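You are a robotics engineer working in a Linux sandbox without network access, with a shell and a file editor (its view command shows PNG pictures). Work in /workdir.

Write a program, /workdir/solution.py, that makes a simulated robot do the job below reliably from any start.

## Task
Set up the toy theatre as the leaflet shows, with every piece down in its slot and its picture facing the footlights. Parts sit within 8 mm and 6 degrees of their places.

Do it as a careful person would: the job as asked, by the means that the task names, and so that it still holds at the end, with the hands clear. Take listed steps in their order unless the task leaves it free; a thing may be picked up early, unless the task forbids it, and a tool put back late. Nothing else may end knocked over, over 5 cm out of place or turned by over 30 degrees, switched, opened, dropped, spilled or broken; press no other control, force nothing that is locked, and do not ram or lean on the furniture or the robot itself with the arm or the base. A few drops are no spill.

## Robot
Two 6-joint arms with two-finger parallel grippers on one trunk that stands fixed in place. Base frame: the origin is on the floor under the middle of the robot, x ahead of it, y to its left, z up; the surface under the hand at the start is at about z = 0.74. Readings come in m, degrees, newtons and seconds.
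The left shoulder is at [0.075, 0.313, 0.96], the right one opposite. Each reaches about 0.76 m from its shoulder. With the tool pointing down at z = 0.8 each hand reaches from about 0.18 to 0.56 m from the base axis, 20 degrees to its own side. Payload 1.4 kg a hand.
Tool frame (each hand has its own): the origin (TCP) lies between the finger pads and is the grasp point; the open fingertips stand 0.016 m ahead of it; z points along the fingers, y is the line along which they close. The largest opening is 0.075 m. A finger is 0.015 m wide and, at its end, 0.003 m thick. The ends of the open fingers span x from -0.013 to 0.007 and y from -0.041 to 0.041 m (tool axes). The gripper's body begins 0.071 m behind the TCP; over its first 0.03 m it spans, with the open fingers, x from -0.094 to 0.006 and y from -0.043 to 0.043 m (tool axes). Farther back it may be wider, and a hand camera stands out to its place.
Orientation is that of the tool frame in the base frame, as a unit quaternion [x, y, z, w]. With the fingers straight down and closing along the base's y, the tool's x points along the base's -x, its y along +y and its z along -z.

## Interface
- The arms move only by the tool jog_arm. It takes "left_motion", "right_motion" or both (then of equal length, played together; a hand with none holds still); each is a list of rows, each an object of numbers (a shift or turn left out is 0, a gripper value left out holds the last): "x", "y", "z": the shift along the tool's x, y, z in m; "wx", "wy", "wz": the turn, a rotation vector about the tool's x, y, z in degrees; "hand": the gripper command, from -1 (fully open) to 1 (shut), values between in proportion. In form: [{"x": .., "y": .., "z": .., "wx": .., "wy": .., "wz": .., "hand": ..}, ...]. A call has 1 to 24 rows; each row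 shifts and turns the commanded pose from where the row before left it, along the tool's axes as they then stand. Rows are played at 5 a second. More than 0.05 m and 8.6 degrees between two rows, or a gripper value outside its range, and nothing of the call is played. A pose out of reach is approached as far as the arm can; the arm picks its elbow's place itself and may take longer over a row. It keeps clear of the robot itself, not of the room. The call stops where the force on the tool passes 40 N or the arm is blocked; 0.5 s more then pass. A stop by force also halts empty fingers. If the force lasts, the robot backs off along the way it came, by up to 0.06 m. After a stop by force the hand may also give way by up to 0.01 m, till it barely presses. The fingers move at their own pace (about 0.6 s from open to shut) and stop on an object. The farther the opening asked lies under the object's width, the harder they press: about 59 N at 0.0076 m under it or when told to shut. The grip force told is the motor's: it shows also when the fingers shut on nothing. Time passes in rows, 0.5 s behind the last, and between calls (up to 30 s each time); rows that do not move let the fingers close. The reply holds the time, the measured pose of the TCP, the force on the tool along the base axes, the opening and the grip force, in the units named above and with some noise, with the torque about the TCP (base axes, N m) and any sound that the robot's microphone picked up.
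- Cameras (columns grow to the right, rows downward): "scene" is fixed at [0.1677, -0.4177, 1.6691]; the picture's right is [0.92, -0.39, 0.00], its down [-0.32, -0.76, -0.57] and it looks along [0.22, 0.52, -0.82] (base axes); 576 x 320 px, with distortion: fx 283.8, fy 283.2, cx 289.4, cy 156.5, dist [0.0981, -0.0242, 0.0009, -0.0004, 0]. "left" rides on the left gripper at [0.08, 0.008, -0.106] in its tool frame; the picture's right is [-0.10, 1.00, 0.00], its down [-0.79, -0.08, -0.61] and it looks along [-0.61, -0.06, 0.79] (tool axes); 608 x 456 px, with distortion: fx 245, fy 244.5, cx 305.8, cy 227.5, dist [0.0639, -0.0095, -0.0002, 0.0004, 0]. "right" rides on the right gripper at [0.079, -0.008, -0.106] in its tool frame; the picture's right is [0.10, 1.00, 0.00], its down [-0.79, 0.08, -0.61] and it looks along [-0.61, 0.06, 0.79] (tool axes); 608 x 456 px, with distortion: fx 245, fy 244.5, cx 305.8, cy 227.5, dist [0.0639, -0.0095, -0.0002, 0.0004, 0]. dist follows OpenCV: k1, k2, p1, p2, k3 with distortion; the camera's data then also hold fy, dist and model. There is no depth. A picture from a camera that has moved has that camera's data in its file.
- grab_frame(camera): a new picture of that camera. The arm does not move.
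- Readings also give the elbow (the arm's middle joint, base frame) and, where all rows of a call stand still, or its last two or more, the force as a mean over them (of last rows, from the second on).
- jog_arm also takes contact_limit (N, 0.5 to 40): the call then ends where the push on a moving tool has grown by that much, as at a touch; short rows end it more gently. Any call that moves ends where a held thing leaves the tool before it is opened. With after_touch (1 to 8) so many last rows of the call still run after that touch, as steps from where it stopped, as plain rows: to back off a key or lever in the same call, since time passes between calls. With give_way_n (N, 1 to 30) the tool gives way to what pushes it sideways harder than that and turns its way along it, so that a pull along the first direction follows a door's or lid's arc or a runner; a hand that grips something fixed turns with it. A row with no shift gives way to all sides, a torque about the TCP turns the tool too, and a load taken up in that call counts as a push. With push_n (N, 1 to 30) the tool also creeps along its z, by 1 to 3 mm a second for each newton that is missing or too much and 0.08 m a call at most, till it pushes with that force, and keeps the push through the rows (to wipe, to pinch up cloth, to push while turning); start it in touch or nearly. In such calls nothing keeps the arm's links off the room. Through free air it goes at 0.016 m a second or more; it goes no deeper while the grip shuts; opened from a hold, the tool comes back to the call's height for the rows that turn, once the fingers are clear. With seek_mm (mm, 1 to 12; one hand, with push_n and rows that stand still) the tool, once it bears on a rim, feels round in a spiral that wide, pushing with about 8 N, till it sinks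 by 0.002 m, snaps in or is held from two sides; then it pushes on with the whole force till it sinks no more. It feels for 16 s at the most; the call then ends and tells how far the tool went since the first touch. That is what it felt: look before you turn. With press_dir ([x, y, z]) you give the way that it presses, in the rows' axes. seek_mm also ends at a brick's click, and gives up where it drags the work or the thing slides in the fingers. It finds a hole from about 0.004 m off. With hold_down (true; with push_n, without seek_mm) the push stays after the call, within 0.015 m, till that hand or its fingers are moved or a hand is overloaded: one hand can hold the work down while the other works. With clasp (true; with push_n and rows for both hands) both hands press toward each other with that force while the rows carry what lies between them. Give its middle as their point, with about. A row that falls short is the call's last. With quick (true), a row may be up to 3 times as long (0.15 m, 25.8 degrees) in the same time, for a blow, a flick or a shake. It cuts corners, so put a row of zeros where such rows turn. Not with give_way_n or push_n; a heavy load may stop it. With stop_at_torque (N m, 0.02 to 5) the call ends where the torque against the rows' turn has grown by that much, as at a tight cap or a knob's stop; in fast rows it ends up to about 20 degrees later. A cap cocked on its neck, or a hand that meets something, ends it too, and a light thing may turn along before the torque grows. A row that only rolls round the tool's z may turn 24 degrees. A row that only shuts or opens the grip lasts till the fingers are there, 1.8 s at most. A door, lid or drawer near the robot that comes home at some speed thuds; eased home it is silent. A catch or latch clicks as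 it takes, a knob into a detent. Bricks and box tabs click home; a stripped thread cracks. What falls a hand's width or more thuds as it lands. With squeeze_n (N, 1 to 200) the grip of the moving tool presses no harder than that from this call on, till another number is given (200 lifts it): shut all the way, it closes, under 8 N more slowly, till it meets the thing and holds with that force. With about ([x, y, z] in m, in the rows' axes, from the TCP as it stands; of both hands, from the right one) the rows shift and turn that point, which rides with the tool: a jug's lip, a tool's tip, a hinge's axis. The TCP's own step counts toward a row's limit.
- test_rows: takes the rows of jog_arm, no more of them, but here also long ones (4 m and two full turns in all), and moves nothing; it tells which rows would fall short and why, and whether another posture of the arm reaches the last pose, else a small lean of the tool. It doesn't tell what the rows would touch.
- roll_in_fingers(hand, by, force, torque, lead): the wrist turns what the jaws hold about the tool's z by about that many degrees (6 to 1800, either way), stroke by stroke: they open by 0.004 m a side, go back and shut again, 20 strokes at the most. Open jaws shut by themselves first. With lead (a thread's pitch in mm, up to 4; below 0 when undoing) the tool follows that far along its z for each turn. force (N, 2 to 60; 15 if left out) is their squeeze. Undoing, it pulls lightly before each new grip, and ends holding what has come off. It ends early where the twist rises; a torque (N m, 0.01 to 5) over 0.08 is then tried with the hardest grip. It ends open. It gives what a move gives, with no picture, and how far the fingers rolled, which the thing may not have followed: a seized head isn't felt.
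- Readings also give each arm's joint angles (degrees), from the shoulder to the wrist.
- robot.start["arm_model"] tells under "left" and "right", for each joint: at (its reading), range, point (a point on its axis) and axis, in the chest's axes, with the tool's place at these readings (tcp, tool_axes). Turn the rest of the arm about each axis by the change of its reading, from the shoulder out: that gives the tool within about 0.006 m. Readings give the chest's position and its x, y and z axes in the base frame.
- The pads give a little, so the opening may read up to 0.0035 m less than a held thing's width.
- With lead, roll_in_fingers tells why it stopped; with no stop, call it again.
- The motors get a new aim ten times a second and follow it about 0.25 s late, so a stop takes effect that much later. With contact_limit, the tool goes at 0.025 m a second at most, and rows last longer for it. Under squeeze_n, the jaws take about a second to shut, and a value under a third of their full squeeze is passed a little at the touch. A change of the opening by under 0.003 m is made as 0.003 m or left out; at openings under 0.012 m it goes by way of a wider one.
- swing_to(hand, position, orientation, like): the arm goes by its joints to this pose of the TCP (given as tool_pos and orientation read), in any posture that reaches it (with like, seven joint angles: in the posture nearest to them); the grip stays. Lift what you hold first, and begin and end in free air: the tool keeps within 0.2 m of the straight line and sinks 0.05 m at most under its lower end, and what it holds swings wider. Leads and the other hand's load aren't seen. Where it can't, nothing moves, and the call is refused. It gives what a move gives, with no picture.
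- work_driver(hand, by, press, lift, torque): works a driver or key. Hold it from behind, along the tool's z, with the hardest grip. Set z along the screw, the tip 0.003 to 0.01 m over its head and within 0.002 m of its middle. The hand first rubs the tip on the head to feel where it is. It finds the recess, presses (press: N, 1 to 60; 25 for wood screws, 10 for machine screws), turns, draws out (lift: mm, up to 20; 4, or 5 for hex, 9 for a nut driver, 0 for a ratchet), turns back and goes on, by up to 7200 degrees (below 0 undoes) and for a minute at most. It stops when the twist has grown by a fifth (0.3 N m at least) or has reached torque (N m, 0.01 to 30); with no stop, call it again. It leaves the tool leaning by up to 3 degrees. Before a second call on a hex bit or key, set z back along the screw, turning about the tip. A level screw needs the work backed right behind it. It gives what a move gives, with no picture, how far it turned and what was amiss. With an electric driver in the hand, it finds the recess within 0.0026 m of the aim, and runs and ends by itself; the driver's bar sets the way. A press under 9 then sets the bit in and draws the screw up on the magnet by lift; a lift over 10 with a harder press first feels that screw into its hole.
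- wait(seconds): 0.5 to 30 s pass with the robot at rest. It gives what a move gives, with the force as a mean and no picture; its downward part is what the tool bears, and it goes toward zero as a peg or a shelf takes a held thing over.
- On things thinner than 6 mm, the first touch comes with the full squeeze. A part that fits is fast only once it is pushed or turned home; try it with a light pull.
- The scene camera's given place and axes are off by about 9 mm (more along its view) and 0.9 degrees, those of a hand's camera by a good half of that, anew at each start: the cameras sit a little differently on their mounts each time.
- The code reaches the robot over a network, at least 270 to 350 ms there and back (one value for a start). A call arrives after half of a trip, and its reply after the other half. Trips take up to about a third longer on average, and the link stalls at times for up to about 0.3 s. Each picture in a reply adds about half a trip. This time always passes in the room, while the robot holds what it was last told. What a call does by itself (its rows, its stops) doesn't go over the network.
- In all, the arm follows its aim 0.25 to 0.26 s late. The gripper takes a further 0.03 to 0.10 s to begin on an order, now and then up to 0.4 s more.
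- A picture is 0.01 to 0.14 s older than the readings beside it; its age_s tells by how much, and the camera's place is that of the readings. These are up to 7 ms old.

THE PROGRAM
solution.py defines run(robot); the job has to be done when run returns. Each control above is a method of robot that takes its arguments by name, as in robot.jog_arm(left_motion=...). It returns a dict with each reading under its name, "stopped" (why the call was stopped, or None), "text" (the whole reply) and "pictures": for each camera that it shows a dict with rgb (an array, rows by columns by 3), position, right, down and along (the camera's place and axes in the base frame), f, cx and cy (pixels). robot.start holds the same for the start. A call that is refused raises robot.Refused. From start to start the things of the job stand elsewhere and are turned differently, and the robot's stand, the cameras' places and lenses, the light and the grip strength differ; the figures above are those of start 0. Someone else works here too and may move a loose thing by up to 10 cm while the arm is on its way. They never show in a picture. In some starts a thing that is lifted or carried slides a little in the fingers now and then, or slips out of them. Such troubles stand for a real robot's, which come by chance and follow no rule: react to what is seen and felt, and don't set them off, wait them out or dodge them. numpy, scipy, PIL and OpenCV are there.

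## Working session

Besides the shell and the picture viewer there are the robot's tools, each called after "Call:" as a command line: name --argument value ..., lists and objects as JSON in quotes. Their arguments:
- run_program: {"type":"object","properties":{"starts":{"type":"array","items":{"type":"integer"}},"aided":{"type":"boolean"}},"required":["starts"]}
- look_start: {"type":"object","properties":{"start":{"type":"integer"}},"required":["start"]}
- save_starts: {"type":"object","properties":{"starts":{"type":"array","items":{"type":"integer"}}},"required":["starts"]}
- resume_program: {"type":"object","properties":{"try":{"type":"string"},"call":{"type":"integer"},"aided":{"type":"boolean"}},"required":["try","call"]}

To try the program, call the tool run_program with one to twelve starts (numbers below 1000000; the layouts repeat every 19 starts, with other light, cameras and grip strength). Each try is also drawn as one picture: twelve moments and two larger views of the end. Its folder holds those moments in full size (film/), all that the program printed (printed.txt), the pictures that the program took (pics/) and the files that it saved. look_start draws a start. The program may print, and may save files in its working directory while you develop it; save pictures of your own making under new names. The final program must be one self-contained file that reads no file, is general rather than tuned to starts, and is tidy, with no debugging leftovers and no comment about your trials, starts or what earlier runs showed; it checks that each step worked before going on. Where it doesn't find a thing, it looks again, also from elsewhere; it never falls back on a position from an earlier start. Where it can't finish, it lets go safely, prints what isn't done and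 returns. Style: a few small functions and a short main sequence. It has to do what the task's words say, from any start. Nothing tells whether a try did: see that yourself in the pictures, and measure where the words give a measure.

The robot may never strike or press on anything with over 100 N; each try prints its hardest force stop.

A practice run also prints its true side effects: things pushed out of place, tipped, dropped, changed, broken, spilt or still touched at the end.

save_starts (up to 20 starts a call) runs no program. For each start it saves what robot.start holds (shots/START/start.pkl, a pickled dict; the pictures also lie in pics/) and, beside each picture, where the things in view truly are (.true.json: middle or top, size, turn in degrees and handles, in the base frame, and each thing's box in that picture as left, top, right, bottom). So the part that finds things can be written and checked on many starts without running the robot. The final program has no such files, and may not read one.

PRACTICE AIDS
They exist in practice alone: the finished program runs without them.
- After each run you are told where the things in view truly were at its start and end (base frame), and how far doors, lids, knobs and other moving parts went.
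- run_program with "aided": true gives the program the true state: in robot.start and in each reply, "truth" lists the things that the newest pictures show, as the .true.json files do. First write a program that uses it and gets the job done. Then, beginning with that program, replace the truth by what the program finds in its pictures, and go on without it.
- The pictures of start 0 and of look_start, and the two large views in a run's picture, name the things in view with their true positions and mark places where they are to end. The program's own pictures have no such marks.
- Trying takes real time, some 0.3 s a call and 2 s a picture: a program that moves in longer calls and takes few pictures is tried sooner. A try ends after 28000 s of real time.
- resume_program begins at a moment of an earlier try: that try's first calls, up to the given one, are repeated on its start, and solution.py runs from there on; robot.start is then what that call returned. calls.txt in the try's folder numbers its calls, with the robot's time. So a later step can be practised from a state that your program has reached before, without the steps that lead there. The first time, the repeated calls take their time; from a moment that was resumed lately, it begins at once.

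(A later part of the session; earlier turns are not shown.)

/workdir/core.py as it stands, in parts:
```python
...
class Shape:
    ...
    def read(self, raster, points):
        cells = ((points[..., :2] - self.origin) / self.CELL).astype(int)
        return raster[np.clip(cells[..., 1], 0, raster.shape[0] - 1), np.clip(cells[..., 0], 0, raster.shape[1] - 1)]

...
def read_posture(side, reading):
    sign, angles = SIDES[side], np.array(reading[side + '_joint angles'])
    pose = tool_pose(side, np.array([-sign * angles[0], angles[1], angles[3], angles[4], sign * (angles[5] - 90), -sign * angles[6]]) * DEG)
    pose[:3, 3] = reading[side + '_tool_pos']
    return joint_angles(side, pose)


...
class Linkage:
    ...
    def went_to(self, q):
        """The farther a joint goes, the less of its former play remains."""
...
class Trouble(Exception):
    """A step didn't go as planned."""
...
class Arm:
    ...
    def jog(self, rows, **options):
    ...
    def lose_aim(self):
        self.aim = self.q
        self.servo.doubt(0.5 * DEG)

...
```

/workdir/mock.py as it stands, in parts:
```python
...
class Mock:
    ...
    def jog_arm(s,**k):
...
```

```bash
cd /workdir && cat src/50_motion.py src/60_paths.py src/70_looking.py src/80_grips.py
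```

```text
# ---------------------------------------------------------------- moving an arm

class Trouble(Exception):
    """A step didn't go as planned."""


class Servo:
    """Each joint rests short of its command by a bias and a friction band; both are learnt from move to move."""

    def __init__(self):
        self.values = np.c_[np.zeros(6), [0.3, 0.8, 0.4, 0.3, 0.4, 0.5]] * DEG
        self.covariance = np.tile(np.diag([0.4, 0.12]) ** 2, (6, 1, 1)) * DEG ** 2

    def lead(self, ways):
        return self.values[:, 0] + self.values[:, 1] * ways

    def doubt(self, deviation):
        self.covariance[:, 0, 0] += deviation ** 2

    def learn(self, ways, short):
        slopes = np.c_[np.ones(6), ways]
        gain = np.einsum('jab,jb->ja', self.covariance, slopes)
        total = (gain * slopes).sum(1) + (0.15 * DEG + 0.5 * (1 - np.abs(ways)) * self.values[:, 1]) ** 2
        self.values = self.values + gain * ((short - self.lead(ways)) / total)[:, None]
        self.covariance = self.covariance - gain[:, :, None] * gain[:, None] / total[:, None, None]


class Arm:
    def __init__(self, robot, scene, side):
        self.robot, self.scene, self.side = robot, scene, side
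        self.link = Linkage(scene, side, read_posture(side, robot.start))
        self.camera = Frame(scene, self.link, camera_mount(side), spread(np.array([3, 3, 8]), 0.3))
        self.servo, self.aim = Servo(), self.link.q
        self.reading, self.load, self.calibrated = robot.start, None, False

    @property
    def q(self):
        return self.link.q

    @property
    def gap(self):
        return self.reading[self.side + '_finger_gap']

    def pose(self, q=None):
        """True tool poses at read postures."""
        return self.link.foot.pose() @ tool_pose(self.side, (self.q if q is None else q) + self.link.offsets())

    def reach(self, poses):
        """Read postures for true tool poses."""
        return joint_angles(self.side, inverse(self.link.foot.pose()) @ poses) - self.link.offsets()

    def room(self, q):
        return np.minimum(joint_room(q), joint_room(q + self.link.offsets()))

    def balls(self, q=None, gap=None):
        centres, radii = arm_balls(self.side, (self.q if q is None else q) + self.link.offsets(), self.gap if gap is None else gap)
        return carried(self.link.foot.pose(), centres), radii

    def jog(self, rows, **options):
        try:
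            self.reading = self.robot.jog_arm(**{self.side + '_motion': rows}, **options)
        except self.robot.Refused as refusal:
            raise Trouble(f'a move was refused: {refusal}')
        self.link.went_to(read_posture(self.side, self.reading))
        if self.reading['stopped'] or 'out of reach' in self.reading['text']:
            self.lose_aim()
            raise Trouble(f'the {self.side} arm was stopped: {self.reading["stopped"] or "out of reach"}')

    def lose_aim(self):
        self.aim = self.q
        self.servo.doubt(0.5 * DEG)

    def follow(self, postures, free=True, **options):
        """Goes through the postures, one a row. Joints are led by what their friction holds back."""
        postures = np.vstack([self.q, postures])
        ways, aims = np.zeros(6), [self.aim]
        for before, after in zip(postures, postures[1:]):
            ways = np.clip(ways + (after - before) / (0.1 * DEG), -1, 1)
            aims.append(np.clip(after + self.servo.lead(ways), JOINT_LOW + 0.3 * DEG, JOINT_HIGH - 0.3 * DEG))
        rows = [row for a, b in zip(aims, aims[1:]) for row in self.rows(a, b)]
        for first in range(0, len(rows), 24):
            self.jog(rows[first:first + 24], **options)
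        self.aim = aims[-1]
        if free:
            self.servo.doubt(0.02 * DEG + 0.006 * np.abs(postures[-1] - postures[0]).max())
            self.servo.learn(ways, self.aim - self.q)

    def rows(self, a, b):
        step = twist_between(tool_pose(self.side, a), tool_pose(self.side, b))
        if norm(step[:3]) > 0.049 or norm(step[3:]) > 8.4 * DEG:
            return self.rows(a, (a + b) / 2) + self.rows((a + b) / 2, b)
        return [dict(zip(('x', 'y', 'z', 'wx', 'wy', 'wz'), map(float, [*step[:3], *step[3:] / DEG])))]

    def line(self, goals, step=0.008, **options):
        """Takes the tool in straight lines through true poses."""
        poses = [self.pose()]
        for goal in np.reshape(goals, (-1, 4, 4)):
            start, way = poses[-1], twist_between(poses[-1], goal)
            count = int(max(norm(way[:3]), 0.15 * norm(way[3:])) / step) + 1
            poses += [start @ rigid(way[:3] * t, way[3:] * t) for t in np.arange(1, count + 1) / count]
        postures = self.reach(np.array(poses[1:]))
        if joint_room(postures).min() < min(-1 * DEG, joint_room(self.q)):
            raise Trouble(f'a short move is beyond the {self.side} arm')
        self.follow(postures, **options)

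    def set_gap(self, gap, **options):
        self.jog([{'hand': float(1 - 2 * gap / OPEN)}], **options)


# ---------------------------------------------------------------- free ways

MARGIN = 0.025
STAND = Shape(box(-200, 145, -400, 400), -120, 0, 'finger', 'finger'), rigid((0, 0, 0.86))
POLE = Shape(box(-130, 20, -60, 60), 0, 800, 'finger', 'finger'), rigid((0, 0, 0.86))
BOUNDS = np.array([[-0.2, -0.64, TABLE_Z], [0.85, 0.8, 2]])


def shifted(poses, shift):
    out = np.array(poses)
    out[..., :3, 3] += shift
    return out


def rim_balls(shape):
    """Balls that outline a thing that is carried."""
    ring = np.c_[shape.outline, np.full(len(shape.outline), (shape.back + shape.front) / 2)]
    points = along_lines(ring, np.roll(ring, 1, 0))[0][::9]
    return points, np.full(len(points), (shape.front - shape.back) / 2)


class Space:
    """How far an arm, with what it holds, stays from everything else."""

    def __init__(self, arm, other=None, gap=None, load=None, without=(), poses=None):
        """`load` is a thing and its pose in the tool's axes; `poses` overrides where some things are."""
        self.arm, self.gap = arm, arm.gap if gap is None else gap
        load = load or (arm.load and (arm.load, arm.load.local))
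        self.extra = None
        if load:
            points, radii = rim_balls(load[0].shape)
            self.extra, without = (carried(load[1], points), radii), [*without, load[0]]
        self.solids = [(thing.shape, (poses or {}).get(name, thing.pose())) for name, thing in arm.scene.things.items() if thing not in without]
        self.solids += [STAND, POLE]
        self.others = other.balls() if isinstance(other, Arm) else other

    def balls(self, q):
        centres, radii = self.arm.balls(q, self.gap)
        if self.extra is None:
            return centres, radii
        poses = self.arm.pose(q)
        held = self.extra[0] @ np.swapaxes(poses[:, :3, :3], 1, 2) + poses[:, None, :3, 3]
        return np.concatenate([centres, held], 1), np.r_[radii, self.extra[1]]

    def gaps(self, q, cap=MARGIN * 1.6):
        """For each posture and ball, its distance from the nearest obstacle, up to a cap."""
        centres, radii = self.balls(np.atleast_2d(q))
        points, sizes = centres.reshape(-1, 3), np.tile(radii, len(centres))
        gaps = np.minimum(np.minimum(points - BOUNDS[0], BOUNDS[1] - points).min(1) - sizes, cap)
        for shape, pose in self.solids:
            local = (points - pose[:3, 3]) @ pose[:3, :3]
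            near = np.flatnonzero(np.maximum(shape.low - local, local - shape.high).max(1) < sizes + cap)
            gaps[near] = np.minimum(gaps[near], shape.distance(local[near]) - sizes[near])
        if self.others is not None:
            near = np.flatnonzero(np.maximum(self.others[0].min(0) - points, points - self.others[0].max(0)).max(1) < sizes + cap + 0.05)
            gaps[near] = np.minimum(gaps[near], (cdist(points[near], self.others[0]) - self.others[1]).min(1) - sizes[near])
        gaps = gaps.reshape(len(centres), -1)
        hand = len(hand_balls(0))
        tips = np.r_[np.arange(0, hand, 5), hand - 1, np.arange(hand + LINK_BALLS, len(radii), 2)]
        links = hand + np.arange(3, LINK_BALLS)
        own = norm(centres[:, tips, None] - centres[:, None, links]) - radii[links] - radii[tips, None]
        gaps[:, tips] = np.minimum(gaps[:, tips], own.min(2) + 0.01)
        return gaps

    def clearance(self, q):
        q = np.atleast_2d(q)
        return np.concatenate([self.gaps(q[i:i + 400]).min(1) for i in range(0, len(q), 400)] or [[]])


LEVERS = np.array([0.5, 0.5, 0.45, 0.35, 0.25, 0.2])


def between(a, b, step=0.012):
    count = int(norm((b - a) * LEVERS) / step) + 1
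    return a + (b - a) * (np.arange(1, count + 1) / count)[:, None]


def way_out(space, q):
    """Small steps from a tight place into the open, always away from what is nearest."""
    arm, path = space.arm, [q]
    gaps = space.gaps(q)[0]
    for _ in range(45):
        if gaps.min() >= MARGIN:
            break
        shifts = 0.008 * unit(np.vstack([UP, RNG.standard_normal((50, 3)) + 0.5 * UP]))
        tries = np.vstack([arm.reach(shifted(np.tile(arm.pose(path[-1]), (len(shifts), 1, 1)), shifts)),
                           path[-1] + 0.01 * unit(RNG.standard_normal((30, 6))) / LEVERS])
        tries = tries[(arm.room(tries) > min(2 * DEG, arm.room(path[-1]))) & (norm((tries - path[-1]) * LEVERS) < 0.05)]
        if not len(tries):
            break
        options = space.gaps(tries)
        crowding = (np.maximum(1.4 * MARGIN - np.vstack([options, gaps]), 0) ** 3).sum(1)
        crowding[:-1][options.min(1) < gaps.min() - 0.5 * MM] = np.inf
        best = np.argmin(crowding)
        if best == len(tries):
            break
        path.append(tries[best])
        gaps = options[best]
    return path, gaps.min()


def connect(space, start, goal, margin, rounds=250):
    """Grows two random trees of postures until they meet."""
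    def grow(tree, target):
        nearest = int(np.argmin(norm((np.array([q for q, _ in tree]) - target) * LEVERS)))
        steps = between(tree[nearest][0], target, 0.02)
        count = int(np.argmin(np.r_[space.clearance(steps) >= margin, False]))
        for q in steps[:count][::-5][::-1]:
            tree.append((q, nearest))
            nearest = len(tree) - 1
        return count == len(steps), nearest

    def trace(tree, index):
        return [] if index is None else trace(tree, tree[index][1]) + [tree[index][0]]

    trees, target = ([(start, None)], [(goal, None)]), start
    for turn in range(rounds):
        one, other = trees[turn % 2], trees[1 - turn % 2]
        mine = grow(one, target)[1]
        met, theirs = grow(other, one[mine][0])
        if met:
            path = trace(one, mine) + trace(other, theirs)[::-1]
            return path[::-1] if turn % 2 else path
        middle = start + (goal - start) * RNG.uniform() + np.array([0, -15, -10, 0, 0, 0]) * DEG
        target = np.clip(middle + RNG.standard_normal(6) * RNG.uniform(8, 45) * DEG, JOINT_LOW + 5 * DEG, JOINT_HIGH - 5 * DEG)
    return None


def find_path(space, start, goal):
    """Closely spaced postures from start to goal that keep as far from things as the two ends allow."""
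    (leave, left), (arrive, arrived) = way_out(space, start), way_out(space, goal)
    for margin in (min(0.9 * MARGIN, left, arrived) - MM, min(0.5 * MARGIN, left, arrived) - 2 * MM):
        middle = connect(space, leave[-1], arrive[-1], max(margin, 3 * MM))
        if middle:
            break
    else:
        raise Trouble(f'no free way for the {space.arm.side} arm')
    ends = [(q, clear - MM) for q, clear in zip((start, goal), space.clearance([start, goal]))]
    corners = leave + middle + arrive[::-1]
    path, at = [], 0
    while at < len(corners) - 1:
        for ahead in np.unique(np.geomspace(1, len(corners) - 1 - at, 12).round().astype(int))[::-1] + at:
            steps = between(corners[at], corners[ahead], 0.008)
            need = np.min([clear + 0.15 * norm((steps - q) * LEVERS) for q, clear in ends] + [np.full(len(steps), margin)], 0)
            if ahead == at + 1 or (space.clearance(steps) >= need).all():
                break
        path, at = path + list(steps), ahead


def travel(arm, other, goal, **space_options):
    """Takes an arm to a posture by a free way, the more slowly the nearer it passes things."""
    space = Space(arm, other, **space_options)
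    path = find_path(space, arm.q, goal)
    pace = np.clip(1.2 * space.clearance(path), 0.012, 0.045)
    pace = np.min([np.roll(pace, k) for k in range(-3, 4)], 0)
    pace[-3:] = np.minimum(pace[-3:], 0.02)
    time = np.r_[0, np.cumsum(norm(np.diff(np.vstack([arm.q, path]), axis=0) * LEVERS) / pace)]
    rows = np.linspace(0, time[-1], int(time[-1]) + 2)[1:]
    arm.follow(np.array([np.interp(rows, time, np.r_[arm.q[j], path[:, j]]) for j in range(6)]).T)


# ---------------------------------------------------------------- looking

IN_SLOT = spread(np.array([0.5, 0.3, 0.3]), np.array([0.8, 0.3, 0.4]))
LEVEL = spread(0.3, 0.05)
LIKELY = {'stage': (0.43, 0.05, np.arange(0, 360, 20)), 'left holder': (0.42, 0.39, np.arange(-130, -49, 20)),
          'right holder': (0.42, -0.3, np.arange(-130, -49, 20)), 'leaflet': (0.66, 0.03, [-90])}


def calibrate_mount(arm, view):
    """Finds where a hand's camera sits from where it sees the open fingers."""
    outlines = finger_outlines(arm.gap)
    points, ways = along_lines(np.vstack([x[:-1] for x in outlines]), np.vstack([x[1:] for x in outlines]), 0.7 * MM)
    fingers = SimpleNamespace(shape=SimpleNamespace(edge_points=points, edge_ways=ways), pose=arm.link.pose, twists=arm.link.twists)
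    fit = best_fit(view, [fingers], count=3, kind=FingerEdges)
    if fit and fit.share > 0.5:
        arm.scene.accept(fit.error, fit.covariance)
    return bool(fit and fit.share > 0.5)


def put_board(scene, name, pose):
    new = name not in scene.things
    board = scene.place(name, BOARDS[name], None, pose, LEVEL)
    for piece_name, piece in CUTOUTS.items():
        if new and piece.stock[0] == name:
            scene.place(piece_name, piece.shape, board, standing(*piece.stock[1:]), IN_SLOT)
    return board


def search_board(view, name, poses, shift_mm):
    """Searches a view for a board around each of some poses. Keeps the result only if it is convincing."""
    scene = view.frame.scene
    before, best = scene.state(), None
    for pose in poses:
        board = put_board(scene, name, pose)
        board.may_have_slid(shift_mm, 7)
        fit = best_fit(view, scene.with_riders(board), tries=5000, count=2)
        if fit and (best is None or fit.merit > best[0].merit):
            best = fit, pose
    found = best is not None and best[0].share > 0.68 and best[0].merit > (28 if name == 'leaflet' else 45)
    if found:
        put_board(scene, name, best[1])
        scene.accept(best[0].error, best[0].covariance)
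    else:
        scene.restore(before)
    return found


class Workshop:
    """The robot, and all that is known of its surroundings."""

    def __init__(self, robot):
        self.robot, self.scene = robot, Scene()
        self.things = self.scene.things
        self.arms = {side: Arm(robot, self.scene, side) for side in SIDES}
        self.mast = Frame(self.scene, None, np.eye(4), np.zeros(6))
        self.overhead = Frame(self.scene, self.mast, np.eye(4), spread(np.array([5, 5, 10]), 0.6))

    def other(self, arm):
        return next(other for other in self.arms.values() if other is not arm)

    def view(self, camera, picture=None):
        picture = picture or self.robot.grab_frame(camera=camera)['pictures'][camera]
        arm = self.arms.get(camera)
        if arm:
            arm.link.went_to(joint_angles(camera, camera_pose(picture) @ inverse(camera_mount(camera))))
            view = View(picture, arm.camera)
            arm.calibrated = arm.calibrated or (arm.load is None and calibrate_mount(arm, view))
            view.cover_fingers(arm.gap)
        else:
            self.mast.local = camera_pose(picture)
            view = View(picture, self.overhead)
        for other in self.arms.values():
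            if other is not arm:
                view.cover(*other.balls())
        return view

    def look(self, camera, picture=None):
        """Takes a picture and learns from it. The view that is returned tells, for each thing, how well it matched."""
        view = self.view(camera, picture)
        groups = [self.scene.with_riders(thing) for thing in self.things.values() if thing.parent not in self.things.values()]
        for count, group in sorted(((len(Edges(view, group)), group) for group in groups), key=lambda pair: -pair[0]):
            fit = best_fit(view, group) if count >= 20 else None
            if fit and fit.share > 0.55:
                self.scene.accept(fit.error, fit.covariance)
            view.fits[group[0].name] = fit
        for name, (x, y, turns) in LIKELY.items():
            if name not in self.things:
                search_board(view, name, [board_pose(name, x, y, turn * DEG) for turn in turns], 70)
        return view

    def go(self, arm, q, **space_options):
        travel(arm, self.other(arm), q, **space_options)


# ---------------------------------------------------------------- choosing grips

AJAR = 0.022
LIFT = (TAB_DEPTH + 12) * MM


def face_grips(piece):
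    """Tool poses, in a cutout's axes, that pinch it by its faces; and what speaks against each."""
    shape = piece.shape
    step = 0.008 if len(piece.tabs) > 1 else 0.004
    spots = np.stack(np.meshgrid(np.arange(-0.128, 0.129, step), np.arange(0.008, 0.19, 0.004), [0.0]), -1).reshape(-1, 3)
    depth = -shape.read(shape.field, spots)
    spots = spots[(depth > -0.002) & (depth < 0.016)]
    pad = np.stack(np.meshgrid([-0.009, -0.003, 0.003], [0.0], [-0.006, 0.001, 0.008, 0.014]), -1).reshape(-1, 3)
    hand = hand_balls(0.005)
    grips, faults = [], []
    for slant in np.arange(-110, 111, 10) * DEG:
        for flip in (1, -1):
            z, y = np.array([np.sin(slant), -np.cos(slant), 0]), np.array([0, 0, flip])
            turn = np.c_[np.cross(y, z), y, z]
            on_it = shape.read(shape.field, spots[:, None] + pad @ turn.T) < -0.001
            balls = spots[:, None] + hand[:, :3] @ turn.T
            body = (shape.distance(balls) - hand[:, 3])[:, hand[:, 2] < -0.06].min(1)
            over_foot = (balls[..., 1] - hand[:, 3]).min(1)
            for i in np.flatnonzero((on_it.mean(1) > 0.65) & on_it[:, 4].astype(bool) & (body > 0.01) & (over_foot > 0.006)):
                grips.append(rigid(spots[i], Rotation.from_matrix(turn).as_rotvec()))
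                faults.append(2 * (1 - on_it[i].mean()) + abs(slant) + 12 * abs(spots[i, 0]))
    return np.array(grips), np.array(faults)


def workable(space, pose, grips, lift=LIFT):
    """For each grip on a thing at this pose: the least clearance there and lifted; below zero where the arm doesn't reach."""
    arm, result = space.arm, np.full(len(grips), -1.0)
    low, high = (arm.reach(shifted(pose @ grips, UP * z)) for z in (0, lift))
    reached = np.flatnonzero(np.minimum(arm.room(low), arm.room(high)) > 3 * DEG)
    result[reached] = np.minimum(space.clearance(low[reached]), space.clearance(high[reached]))
    return result
```

```bash
cd /workdir && cat dev.py exp1.py mock.py build.py
```

```text
import pickle, time as _time, os, traceback
np.set_printoptions(linewidth=200, suppress=True, precision=2)
class Recorder:
    def __init__(self, robot):
        self.robot, self.start, self.Refused, self.log, self.t = robot, robot.start, robot.Refused, [('start', {}, self.strip(robot.start))], 0
    def strip(self, r):
        return dict(r, pictures={c: {k: v for k, v in p.items() if k != 'rgb'} for c, p in r.get('pictures', {}).items()})
    def __getattr__(self, name):
        def call(**kw):
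            try: r = getattr(self.robot, name)(**kw)
            except self.robot.Refused as e:
                self.log.append((name, kw, dict(refused=str(e)))); raise
            self.log.append((name, kw, self.strip(r))); self.t = r.get('time_s', self.t)
            return r
        return call
    def save(self): pickle.dump(self.log, open('log.pkl', 'wb'))
def overlay(view, name):
    im = cv2.resize(np.uint8(np.clip(view.rgb * (0.7 + 0.3 * view.clear[..., None]), 0, 255)), None, fx=1.5, fy=1.5, interpolation=cv2.INTER_CUBIC)
    for f in view.fits.values():
        if f:
            for s, g in zip(view.project(f.edges.points()), f.good):
                cv2.circle(im, (int((s[0] + .5) * 24 - 8), int((s[1] + .5) * 24 - 8)), 10, (0, 255, 0) if g else (255, 0, 255), -1, cv2.LINE_AA, 4)
    cv2.imwrite(name, im[..., ::-1], [cv2.IMWRITE_JPEG_QUALITY, 90])
_look = Workshop.look
def _logged_look(self, camera, *a, **k):
    view = _look(self, camera, *a, **k); n = len(self.robot.log) - 1
    say(f'look {camera}', ' '.join(f'{m[:7]}:{f.share:.2f}/{len(f.good)}' for m, f in view.fits.items() if f))
    overlay(view, f'v{n:03d}_{camera}.jpg')
    return view
Workshop.look = _logged_look
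_REC = []
def say(*a):
    r = _REC[0]
    with open('dev.txt', 'a') as f: print(f'[{len(r.log) - 1} {r.t:.0f}s]', *a, file=f)
def mmdeg(t): return np.round(t / spread(1, 1), 1)
def recorded(body):
    def run(robot):
        rec = Recorder(robot); _REC[:] = [rec]; t = _time.time()
        try: body(rec)
        except Exception: say(traceback.format_exc()); print(traceback.format_exc()[-600:])
        rec.save(); print('calls', len(rec.log), 'real', round(_time.time() - t), 'cpu', round(_time.process_time()))
    return run
def high(side, swing, roll): return np.array([-SIDES[side] * swing, -8, 95, 80, 0, -SIDES[side] * roll]) * DEG
def survey(shop):
    for c in ('left', 'right', 'scene'): shop.look(c, shop.robot.start['pictures'][c])
    for arm in shop.arms.values():
        for sw, ro in ((45, 60), (10, 80), (-15, -30)):
            arm.follow(between(arm.q, high(arm.side, sw, ro), 0.04)); shop.look(arm.side)
        say(arm.side, arm.link.errors[:6] / DEG, mmdeg(twist_between(np.eye(4), arm.link.foot.local)))
def view_at(arm, space, target, facing, dist=0.2, n=30000):
    Q = RNG.uniform(JOINT_LOW + 6 * DEG, JOINT_HIGH - 6 * DEG, (n * 10, 6)); Q[:, 0] = RNG.uniform(-90, 90, len(Q)) * DEG
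    C = arm.pose(Q) @ arm.camera.local; d = target - C[:, :3, 3]; l = np.einsum('ni,nij->nj', d, C[:, :3, :3])
    uv = l[:, :2] / np.maximum(l[:, 2:], .01)
    cost = abs(norm(d) - dist) * 10 + 2 * norm(uv - [0, -.45]) + 2 * norm(unit(d) + facing) + 100 * (l[:, 2] < .05)
    Q = Q[np.argsort(cost)[:1500]]; return Q[np.argmax(space.clearance(Q) > 0.03)]
def take(shop, name, side):
    arm = shop.arms[side]; thing = shop.things[name]; piece = CUTOUTS[name]
    G, fault = face_grips(piece); seat = shop.things['stage'].pose() @ standing(*piece.seat)
    sp = Space(arm, None, AJAR, without=[thing]); c = np.minimum(workable(sp, thing.pose(), G), workable(sp, seat, G))
    i = np.argmin(fault + 100 * (c < 0.003) - 60 * np.minimum(c, 0.02)); g = G[i]; say(name, 'grip', g[:3, 3] / MM, g[:3, 2], c[i], (c > .003).sum())
    arm.set_gap(AJAR); shop.go(arm, arm.reach(thing.pose() @ g @ rigid((0, 0, -0.045)))); shop.look(side)
    arm.line([thing.pose() @ g @ rigid((0, 0, -0.035)), thing.pose() @ g]); say('at grip', mmdeg(twist_between(thing.pose() @ g, arm.pose())))
    shop.look(side); say('seen', mmdeg(twist_between(thing.pose() @ g, arm.pose())))
    arm.set_gap(0); say('shut', arm.gap, mmdeg(twist_between(thing.pose() @ g, arm.pose())))
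    shop.look(side); say('seen', mmdeg(twist_between(thing.pose() @ g, arm.pose())))
    thing.hang_on(arm.link); arm.load = thing; thing.doubt(spread(.3, .3))
    for z in (0.012, 0.012, 0.014):
        goal = shifted(arm.pose(), UP * z); arm.line(goal, 0.004, free=False); say('lift', mmdeg(twist_between(goal, arm.pose())), arm.reading[side + '_force'])
    shop.look(side)
    return arm, thing, piece
def body(robot):
    shop = Workshop(robot); survey(shop)
    for name, side in (('blue wave', 'left'), ('cliff', 'right')):
        arm, thing, piece = take(shop, name, side); other = shop.other(arm)
        def seat(): return shop.things['stage'].pose() @ standing(*piece.seat)
        def tool(z=0, x=0, y=0, tilt=0): return seat() @ rigid((x * MM, (z + TAB_DEPTH) * MM, y * MM), (0, 0, tilt * DEG)) @ inverse(thing.local)
        def where(): return mmdeg(twist_between(seat() @ rigid((0, TAB_DEPTH * MM, 0)), thing.pose()))
        shop.go(arm, arm.reach(tool(15))); shop.look(side); say('above', where())
        shop.go(other, view_at(other, Space(other, arm), thing.pose()[:3, 3], unit(thing.pose()[:3, 2] + 0.5 * UP), 0.2))
        shop.look(other.side); say('observed', where())
        for x, y in ((0, 0), (2, 1.5), (-1.5, -2)):
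            arm.line([tool(12, x, y), tool(2, x, y)], 0.004); say('low', where())
            shop.look(side); say('seen', where()); shop.look(other.side); say('observed', where())
            p0 = arm.pose(); down = arm.pose()[:3, :3].T @ -UP
            arm.jog([{}] * 4, push_n=8, seek_mm=5, press_dir=[float(v) for v in down]); arm.lose_aim()
            say('seek', where(), arm.reading[side + '_force'], [l for l in arm.reading['text'].split('\n') if not l.startswith(('left_', 'right_', 'chest', 'head'))])
            shop.look(other.side); say('observed', where())
            arm.line(shifted(arm.pose(), UP * 0.04), 0.005, free=False); say('out', where(), arm.reading[side + '_force'])
            arm.line(tool(18), 0.004); say('up', where())
        arm.line([tool(12), tool(2)], 0.004)
        arm.jog([{}] * 4, push_n=8, seek_mm=5, press_dir=[float(v) for v in down]); arm.lose_aim(); say('seek', where())
        arm.set_gap(AJAR); thing.put(shop.things['stage'], standing(*piece.seat), IN_SLOT); arm.load = None
        arm.line(arm.pose() @ rigid((0, 0, -0.05)), free=False); shop.look(other.side)
        for a in (other, arm): shop.go(a, high(a.side, -15, -30))
run = recorded(body)
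"""Kinematic mock with synthetic pictures, for shaking out bugs before real tries."""
import numpy as np, pickle, json, cv2
class Refused(Exception): pass
class Mock:
    Refused=Refused
    def __init__(s,C,start):
        s.C=C; s.start=pickle.load(open(f'/workdir/shots/{start}/start.pkl','rb')); s.r=dict(s.start); s.t=0
        s.T={c:C['tool_pose'](c,C['read_posture'](c,s.start)) for c in ('left','right')}
    def jog_arm(s,**k):
        C=s.C
        for c in s.T:
            for row in k.get(c+'_motion',[]):
                g=lambda n:row.get(n,0); s.t+=.2
                s.T[c]=s.T[c]@C['rigid']((g('x'),g('y'),g('z')),np.radians([g('wx'),g('wy'),g('wz')]))
                if 'hand' in row: s.r[c+'_finger_gap']=max(.005,(1-row['hand'])*.0375)
            q=np.degrees(C['joint_angles'](c,s.T[c])); sg=C['SIDES'][c]
            s.r[c+'_joint angles']=[-sg*q[0],q[1],0,q[2],q[3],90+sg*q[4],-sg*q[5]]; s.r[c+'_tool_pos']=s.T[c][:3,3]
        s.r.update(time_s=s.t,pictures={},text='',stopped=None); return dict(s.r)
    def grab_frame(s,camera):
        p=dict(s.start['pictures'][camera]); p['rgb']=p['rgb']*0
        if camera!='scene':
            T=s.T[camera]@s.C['camera_mount'](camera); p.update(position=T[:3,3],right=T[:3,0],down=T[:3,1],along=T[:3,2])
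        return dict(pictures={camera:p})
if __name__=='__main__':
    import sys,os,shutil
    shutil.rmtree('/workdir/tmp/mock',ignore_errors=True); os.makedirs('/workdir/tmp/mock'); os.chdir('/workdir/tmp/mock')
    C={}; exec(compile(open('/workdir/solution.py').read(),'/workdir/solution.py','exec'),C); C['run'](Mock(C,int(sys.argv[1])))
import sys,glob
def source(upto='99'):
    return ''.join(open(f).read() for f in sorted(glob.glob('/workdir/src/*.py')) if f.split('/')[-1][:2]<=upto).rstrip('\n')+'\n'
if __name__=='__main__':
    s=source()
    open('/workdir/core.py','w').write(s)
    for extra in sys.argv[1:]: s+='\n\n'+open(extra).read()
    open('/workdir/solution.py','w').write(s)
    print(len(s.splitlines()),'lines')
```

```bash
cd /workdir && sed -i 's/arm.line(shifted(arm.pose(), UP \* 0.04), 0.005, free=False)/arm.line(shifted(arm.pose(), UP * max(0.002, 0.012 - where()[1] * MM)), 0.005, free=False)/' exp1.py && python3 build.py dev.py exp1.py && time python3 mock.py 13 && tail -30 tmp/mock/dev.txt
```

```text
1253 lines
Traceback (most recent call last):
  File "/workdir/solution.py", line 1195, in run
    try: body(rec)
         ~~~~^^^^^
  File "/workdir/solution.py", line 1251, in body
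    arm.line(arm.pose() @ rigid((0, 0, -0.05)), free=False); shop.look(other.side)
    ~~~~~~~~^^^^^^^^^^^^^^^^^^^^^^^^^^^^^^^^^^^^^^^^^^^^^^^
  File "/workdir/solution.py", line 855, in line
    raise Trouble(f'a short move is beyond the {self.side} arm')
Trouble: a short move is beyond the left arm

calls 54 real 19 cpu 37
[38 38s] seen [ 2.2  4.7  0.2  0.4 -0.1  0.1]
[39 38s] look right stage:0.00/431 right h:0.00/356 blue wa:0.00/168 leaflet:0.00/54
[39 38s] observed [ 2.2  4.7  0.2  0.4 -0.1  0.1]
[40 39s] seek [ 2.2  4.7  0.2  0.4 -0.1  0.1] [0.4, -0.3, 0.5] ['']
[41 39s] look right stage:0.00/431 right h:0.00/356 blue wa:0.00/168 leaflet:0.00/54
[41 39s] observed [ 2.2  4.7  0.2  0.4 -0.1  0.1]
[42 39s] out [ 1.4 10.9 -0.2  0.3 -0.1  0. ] [0.4, -0.3, 0.5]
[43 40s] up [-1.2 16.9 -0.9 -0.2 -0.1 -0.1]
[44 41s] low [-1.4  4.  -2.9  0.3  0.   0.1]
[45 41s] look left stage:0.00/450 leaflet:0.00/144
[45 41s] seen [-1.4  4.  -2.9  0.3  0.   0.1]
[46 41s] look right stage:0.00/430 right h:0.00/356 blue wa:0.00/165 leaflet:0.00/53
[46 41s] observed [-1.4  4.  -2.9  0.3  0.   0.1]
[47 41s] seek [-1.4  4.  -2.9  0.3  0.   0.1] [0.4, -0.3, 0.5] ['']
[48 41s] look right stage:0.00/430 right h:0.00/356 blue wa:0.00/165 leaflet:0.00/53
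[48 41s] observed [-1.4  4.  -2.9  0.3  0.   0.1]
[49 42s] out [-1.2 11.1 -2.2  0.2  0.   0. ] [0.4, -0.3, 0.5]
[50 42s] up [ 1.  17.1  1.6 -0.1  0.1 -0. ]
[52 44s] seek [-0.8  3.6 -1.9  0.2 -0.2  0.1]
[53 44s] Traceback (most recent call last):
  File "/workdir/solution.py", line 1195, in run
    try: body(rec)
         ~~~~^^^^^
  File "/workdir/solution.py", line 1251, in body
    arm.line(arm.pose() @ rigid((0, 0, -0.05)), free=False); shop.look(other.side)
    ~~~~~~~~^^^^^^^^^^^^^^^^^^^^^^^^^^^^^^^^^^^^^^^^^^^^^^^
  File "/workdir/solution.py", line 855, in line
    raise Trouble(f'a short move is beyond the {self.side} arm')
Trouble: a short move is beyond the left arm

real	0m19.993s
user	0m36.760s
sys	0m0.876s
```

Call:
run_program --starts '[13]'

```text
start 13: the program ran to its end; ended at 79 s after 33 calls; force stops 0; side effects: theatre far is still touched; picture: runs/007_start13/film.png
truly, at the start (base frame, m): theatre stage middle [0.347, -0.036, 0.764], turned -89.0 degrees; blue wave cutout middle [0.285, 0.284, 0.786], turned -97.0 degrees; ship cutout middle [0.349, -0.308, 0.81], turned -79.0 degrees; teal wave cutout middle [0.373, -0.434, 0.775], turned -79.0 degrees; lighthouse cutout middle [0.432, -0.423, 0.829], turned -79.0 degrees; castle cutout middle [0.352, 0.336, 0.826], turned -97.0 degrees; tree cutout middle [0.337, 0.217, 0.834], turned -97.0 degrees; cliff cutout middle [0.409, -0.305, 0.832], turned -79.0 degrees; sky backdrop middle [0.404, 0.269, 0.841], turned -97.0 degrees; theatre arch middle [0.48, -0.353, 0.858], turned -79.0 degrees; brass footlight middle [0.203, 0.364, 0.76], turned 157.0 degrees; brass footlight middle [0.217, -0.355, 0.76], turned 63.0 degrees; scenery holder middle [0.315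, 0.28, 0.756], turned -97.0 degrees; scenery holder middle [0.391, -0.37, 0.756], turned -79.0 degrees; leaflet middle [0.651, -0.099, 0.873], turned -92.0 degrees
truly, at the end (base frame, m): theatre stage middle [0.347, -0.036, 0.764], turned -89.0 degrees; blue wave cutout middle [0.406, -0.035, 0.803], turned -89.0 degrees; ship cutout middle [0.349, -0.308, 0.81], turned -79.0 degrees; teal wave cutout middle [0.373, -0.434, 0.775], turned -79.0 degrees; lighthouse cutout middle [0.432, -0.423, 0.829], turned -79.0 degrees; castle cutout middle [0.352, 0.336, 0.826], turned -97.0 degrees; cliff cutout middle [0.409, -0.305, 0.832], turned -79.0 degrees; sky backdrop middle [0.404, 0.269, 0.841], turned -97.0 degrees; theatre arch middle [0.48, -0.353, 0.858], turned -79.0 degrees; leaflet middle [0.651, -0.099, 0.873], turned -92.0 degrees; scenery holder middle [0.315, 0.28, 0.756], turned -97.0 degrees; scenery holder middle [0.391, -0.37, 0.756], turned -79.0 degrees
File "solution.py", line 1195, in run
    try: body(rec)
         ~~~~^^^^^
  File "solution.py", line 1243, in body
    arm.jog([{}] * 4, push_n=8, seek_mm=5, press_dir=[float(v) for v in down]); arm.lose_aim()
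    ~~~~~~~^^^^^^^^^^^^^^^^^^^^^^^^^^^^^^^^^^^^^^^^^^^^^^^^^^^^^^^^^^^^^^^^^^^
  File "solution.py", line 819, in jog
    raise Trouble(f'the {self.side} arm was stopped: {self.reading["stopped"] or "out of reach"}')
<run_path>.Trouble: the left arm was stopped: stopped in row 4 (left hand): it sank and bears again, or is held from two sides; the commanded pose is now the measured one

calls 34 real 79 cpu 13
```

```bash
cd /workdir && cat runs/007_start13/dev.txt | head -60; ls runs/007_start13 runs/007_start13/pics; python3 -c "
import pickle
L=pickle.load(open('runs/007_start13/log.pkl','rb'))
print(L[-1][2]['text'])"
```

```text
[0 0s] look left 
[0 0s] look right stage:0.71/463 left ho:0.74/112
[0 0s] look scene left ho:0.85/445 right h:0.92/421 stage:0.85/228 leaflet:0.76/119
[2 9s] look left left ho:0.94/509 stage:0.81/148 leaflet:0.86/44
[4 12s] look left left ho:0.79/769 stage:1.00/44 leaflet:1.00/30
[6 17s] look left left ho:0.92/851 stage:1.00/263 leaflet:0.84/92 right h:0.96/92
[6 17s] left [ 0.36  0.04  0.29  3.11 -0.78 -2.86] [ 7.2  4.4 -1.  -0.  -0.1  0. ]
[8 20s] look right left ho:0.88/666 right h:0.96/535 stage:0.95/415 leaflet:0.90/72
[10 24s] look right right h:0.90/943 stage:0.68/216 leaflet:0.85/110
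[12 28s] look right right h:0.92/1157 stage:0.93/318 left ho:0.62/92 leaflet:0.79/34
[12 28s] right [ 0.02  0.03  0.4   2.98  1.15 -0.53] [11.9  1.7 -1.7  0.  -0.2  0. ]
[12 28s] blue wave grip [ 0. 36.  0.] [ 0. -1.  0.] 0.006672853898841202 257
[15 36s] look left left ho:0.87/558
[16 39s] at grip [ 1.2 -1.3 -0.9  0.6  0.1  0.2]
[17 39s] look left left ho:0.88/438
[17 39s] seen [ 0.2 -1.5 -0.9  0.4  0.1  0.4]
[18 41s] shut 0.0041 [-0.1  0.1 -0.1 -0.  -0.   0.3]
[19 41s] look left left ho:0.92/495
[19 41s] seen [ 0.1 -0.2  0.  -0.1  0.1  0.4]
[20 43s] lift [ 0.9  0.4 -0.4 -0.2 -0.2 -0.1] [-0.6, -2.0, -1.9]
[21 45s] lift [-0.6  1.5  0.4 -0.3 -0.1 -0. ] [-0.8, -0.8, -1.8]
[22 47s] lift [-0.5  1.   0.3 -0.3 -0.   0.1] [-0.9, 1.7, -2.1]
[23 47s] look left left ho:0.86/604
[26 58s] look left stage:0.99/475 leaflet:0.97/148
[26 58s] above [-1.7 12.3 -1.5  0.2  0.3 -0.5]
[29 67s] look right right h:0.90/699 stage:0.96/438 blue wa:0.63/178 left ho:0.72/119 leaflet:0.53/79
[29 67s] observed [-1.8 12.4 -1.7  0.3  0.2 -0.3]
[30 70s] low [ 0.1  1.5  1.1 -0.6 -0.5  0.1]
[31 70s] look left stage:0.98/498 leaflet:0.85/139
[31 70s] seen [-1.5  0.1  1.7 -0.6 -0.4 -0.1]
[32 70s] look right right h:0.90/696 stage:0.97/368 blue wa:0.70/182 left ho:0.72/118 leaflet:0.55/77
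[32 70s] observed [-1.7  0.   1.5 -0.5 -0.4 -0. ]
[33 79s] Traceback (most recent call last):
  File "solution.py", line 1195, in run
    try: body(rec)
         ~~~~^^^^^
  File "solution.py", line 1243, in body
    arm.jog([{}] * 4, push_n=8, seek_mm=5, press_dir=[float(v) for v in down]); arm.lose_aim()
    ~~~~~~~^^^^^^^^^^^^^^^^^^^^^^^^^^^^^^^^^^^^^^^^^^^^^^^^^^^^^^^^^^^^^^^^^^^
  File "solution.py", line 819, in jog
    raise Trouble(f'the {self.side} arm was stopped: {self.reading["stopped"] or "out of reach"}')
<run_path>.Trouble: the left arm was stopped: stopped in row 4 (left hand): it sank and bears again, or is held from two sides; the commanded pose is now the measured one

runs/007_start13:
calls.txt
dev.txt
film
film.png
log.pkl
pics
printed.txt
solution.py
v000_left.jpg
v000_right.jpg
v000_scene.jpg
v002_left.jpg
v004_left.jpg
v006_left.jpg
v008_right.jpg
v010_right.jpg
v012_right.jpg
v015_left.jpg
v017_left.jpg
v019_left.jpg
v023_left.jpg
v026_left.jpg
v029_right.jpg
v031_left.jpg
v032_right.jpg

runs/007_start13/pics:
000_left.json
000_left.png
000_right.json
000_right.png
000_scene.json
000_scene.png
003_left.json
003_left.png
005_left.json
005_left.png
008_left.json
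008_left.png
010_right.json
010_right.png
013_right.json
013_right.png
015_right.json
015_right.png
020_left.json
020_left.png
022_left.json
022_left.png
025_left.json
025_left.png
030_left.json
030_left.png
034_left.json
034_left.png
038_right.json
038_right.png
040_left.json
040_left.png
041_right.json
041_right.png
time_s: 78.8
left_tool_pos: [0.4043, -0.0491, 0.8304]
left_orientation: [0.72, 0.693, 0.002, 0.036]
left_force: [0.3, -0.3, 0.6]
left_mean force: [0.79, -0.93, 6.42]
left_moment: [0.05, 0.05, -0.01]
left_finger_gap: 0.0041
left_finger_force: 59.0
left_joint angles: [49.0, 61.7, 0.0, 44.9, 69.3, 90.4, -43.1]
left_elbow: [0.2259, 0.1091, 1.0852]
right_tool_pos: [0.2844, -0.0778, 0.9351]
right_orientation: [0.109, 0.884, 0.125, 0.437]
right_force: [-0.2, 0.2, -0.3]
right_mean force: [-0.42, -2.09, -0.46]
right_moment: [0.01, 0.0, -0.01]
right_finger_gap: 0.0751
right_finger_force: 0.0
right_joint angles: [58.0, -18.5, 0.0, 143.2, 13.1, 127.7, 57.1]
right_elbow: [0.0261, -0.3538, 1.2099]
left joints allow a turn about the tool's z of: [60.0, -160.0]
the left tool went since the first touch: [0.0015, -0.001, -0.0217]
chest position: [-0.0, 0.0, 0.96]
chest axes: [[1.0, 0.0, 0.0], [0.0, 1.0, 0.0], [0.0, 0.0, 1.0]]
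head pan, tilt: [-3.2, 61.4]
stopped in row 4 (left hand): it sank and bears again, or is held from two sides; the commanded pose is now the measured one
```

View /workdir/runs/007_start13/film.png

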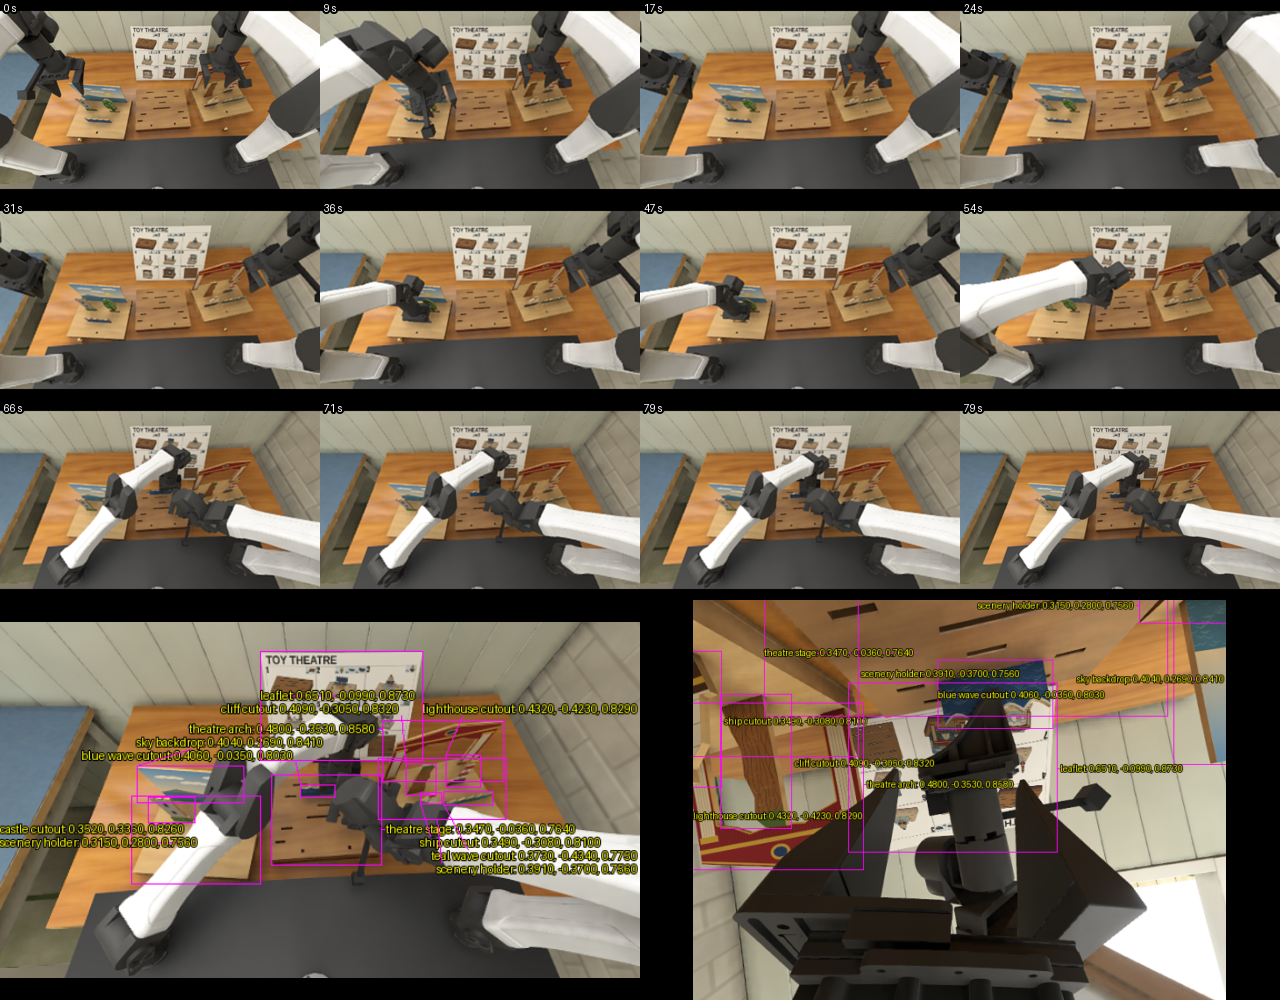

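```bash
cd /workdir && cat > m4.py <<'E'
import sys,cv2,numpy as np
fs=sys.argv[2:]; ims=[cv2.imread(f) for f in fs]
h=max(i.shape[0] for i in ims); w=max(i.shape[1] for i in ims)
cols=2 if len(ims)<=4 else 3
sc=min(1,1800/(cols*w))
out=np.zeros((int(h*sc)*((len(ims)+cols-1)//cols),int(w*sc)*cols,3),np.uint8)
for k,(f,i) in enumerate(zip(fs,ims)):
    i=cv2.resize(i,(int(i.shape[1]*sc),int(i.shape[0]*sc)),interpolation=cv2.INTER_AREA); cv2.putText(i,f.split('/')[-1],(5,16),0,.55,(0,255,255),1)
    y,x=k//cols*int(h*sc),k%cols*int(w*sc); out[y:y+i.shape[0],x:x+i.shape[1]]=i
cv2.imwrite(sys.argv[1],out)
E
R=runs/007_start13; python3 m4.py tmp/a.jpg $R/v015_left.jpg $R/v023_left.jpg $R/v031_left.jpg $R/v032_right.jpg
```

```text
(no output)
```

View /workdir/tmp/a.jpg

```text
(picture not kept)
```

```bash
cd /workdir && python3 - <<'E'
import re
s=open('src/50_motion.py').read()
s=s.replace('''    def jog(self, rows, **options):
        try:
            self.reading = self.robot.jog_arm(**{self.side + '_motion': rows}, **options)
        except self.robot.Refused as refusal:
            raise Trouble(f'a move was refused: {refusal}')
        self.link.went_to(read_posture(self.side, self.reading))
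        if self.reading['stopped'] or 'out of reach' in self.reading['text']:
            self.lose_aim()
            raise Trouble(f'the {self.side} arm was stopped: {self.reading["stopped"] or "out of reach"}')
''','''    def jog(self, rows, may_stop=False, **options):
        try:
            self.reading = self.robot.jog_arm(**{self.side + '_motion': rows}, **options)
        except self.robot.Refused as refusal:
            raise Trouble(f'a move was refused: {refusal}')
        self.link.went_to(read_posture(self.side, self.reading))
        if self.reading['stopped'] or 'out of reach' in self.reading['text']:
            self.lose_aim()
            if not may_stop:
                raise Trouble(f'the {self.side} arm was stopped: {self.reading["stopped"] or "out of reach"}')
''')
open('src/50_motion.py','w').write(s)
s=open('exp1.py').read()
s=s.replace("arm.jog([{}] * 4, push_n=8","arm.jog([{}] * 4, True, push_n=8")
s=s.replace("(('blue wave', 'left'), ('cliff', 'right'))","(('cliff', 'right'), ('sky', 'left'), ('arch', 'right'))")
s=s.replace("for x, y in ((0, 0), (2, 1.5), (-1.5, -2)):","for x, y in ((0, 0), (2.5, 2), (-1.5, -3)):")
s=s.replace("[l for l in arm.reading['text'].split('\\n') if not l.startswith(('left_', 'right_', 'chest', 'head'))])","[l for l in arm.reading['text'].split('\\n') if not l.startswith(('left_', 'right_', 'chest', 'head', 'time', 'left j', 'right j'))])")
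open('exp1.py','w').write(s)
E
python3 - <<'E'
import sys; sys.path.insert(0,'/workdir')
import os; os.chdir('/workdir')
os.system('python3 build.py dev.py exp1.py')
from core import *
import pickle, json
print(open('t_vis1.py').read()[:2500])
E
```

```text
1254 lines
import build; open('core.py','w').write(build.source())
from core import *
import pickle,json,time,sys,viz
from camlib import camT
def truth(s):
    out={}
    for x in json.load(open(f'shots/{s}/pics/000_scene.true.json'))['things']:
        n=x['name']
        if n=='theatre stage': out['stage']=rigid((*x['centre'][:2],.788),(0,0,x['yaw']*DEG))
        elif 'holder' in n: out['left holder' if x['centre'][1]>0 else 'right holder']=rigid((*x['centre'][:2],.772),(0,0,x['yaw']*DEG))
    return out
def make(s):
    sc=Scene()
    for n,T in truth(s).items():
        sc.place(n,BOARDS[n],None,T,spread(np.array([.5,.5,.1]),np.array([.02,.02,.4])))
    for n,c in CUTOUTS.items():
        if c.stock[0] in sc.things: sc.place(n,c.shape,sc.things[c.stock[0]],standing(*c.stock[1:]),spread(np.array([.5,.2,.3]),np.array([.8,.3,.2])))
    return sc
if __name__=='__main__':
  ims=[]
  for s in map(int,sys.argv[1:]):
    r=pickle.load(open(f'shots/{s}/start.pkl','rb'))
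    for c in ('left','right'):
        sc=make(s); p=r['pictures'][c]
        cam=Frame(sc,None,camT(p),spread(12,2.5)); v=View(p,cam)
        v.clear[:]&=1-cv2.dilate(np.uint8((v.rgb.max(2)<75)&(np.arange(456)[:,None]>180)&(np.ptp(v.rgb,axis=2)<22)),np.ones((5,5),np.uint8)); v.clear[340:]=0
        t=time.time(); fits=[]
        groups=sorted([sc.with_riders(sc.things[n]) for n in BOARDS if n in sc.things],key=lambda g:-len(Edges(v,g)))
        for g in groups:
            f=best_fit(v,g); fits.append(f)
            if f: 
                print(s,c,g[0].name,len(f.edges),round(f.share,2),end=' | ')
                if f.share>.5: sc.accept(f.error,f.covariance)
                else: sc.error=f.error
                f.spots=v.project(f.edges.points()); sc.error=0*sc.error
        print(np.round(twist_between(camT(p),cam.pose())/spread(1,1),1),round(time.time()-t,1))
        ims.append(viz.draw(v,fits,1.5)[:500])
  viz.tile(ims,2,'tmp/m.png')
```

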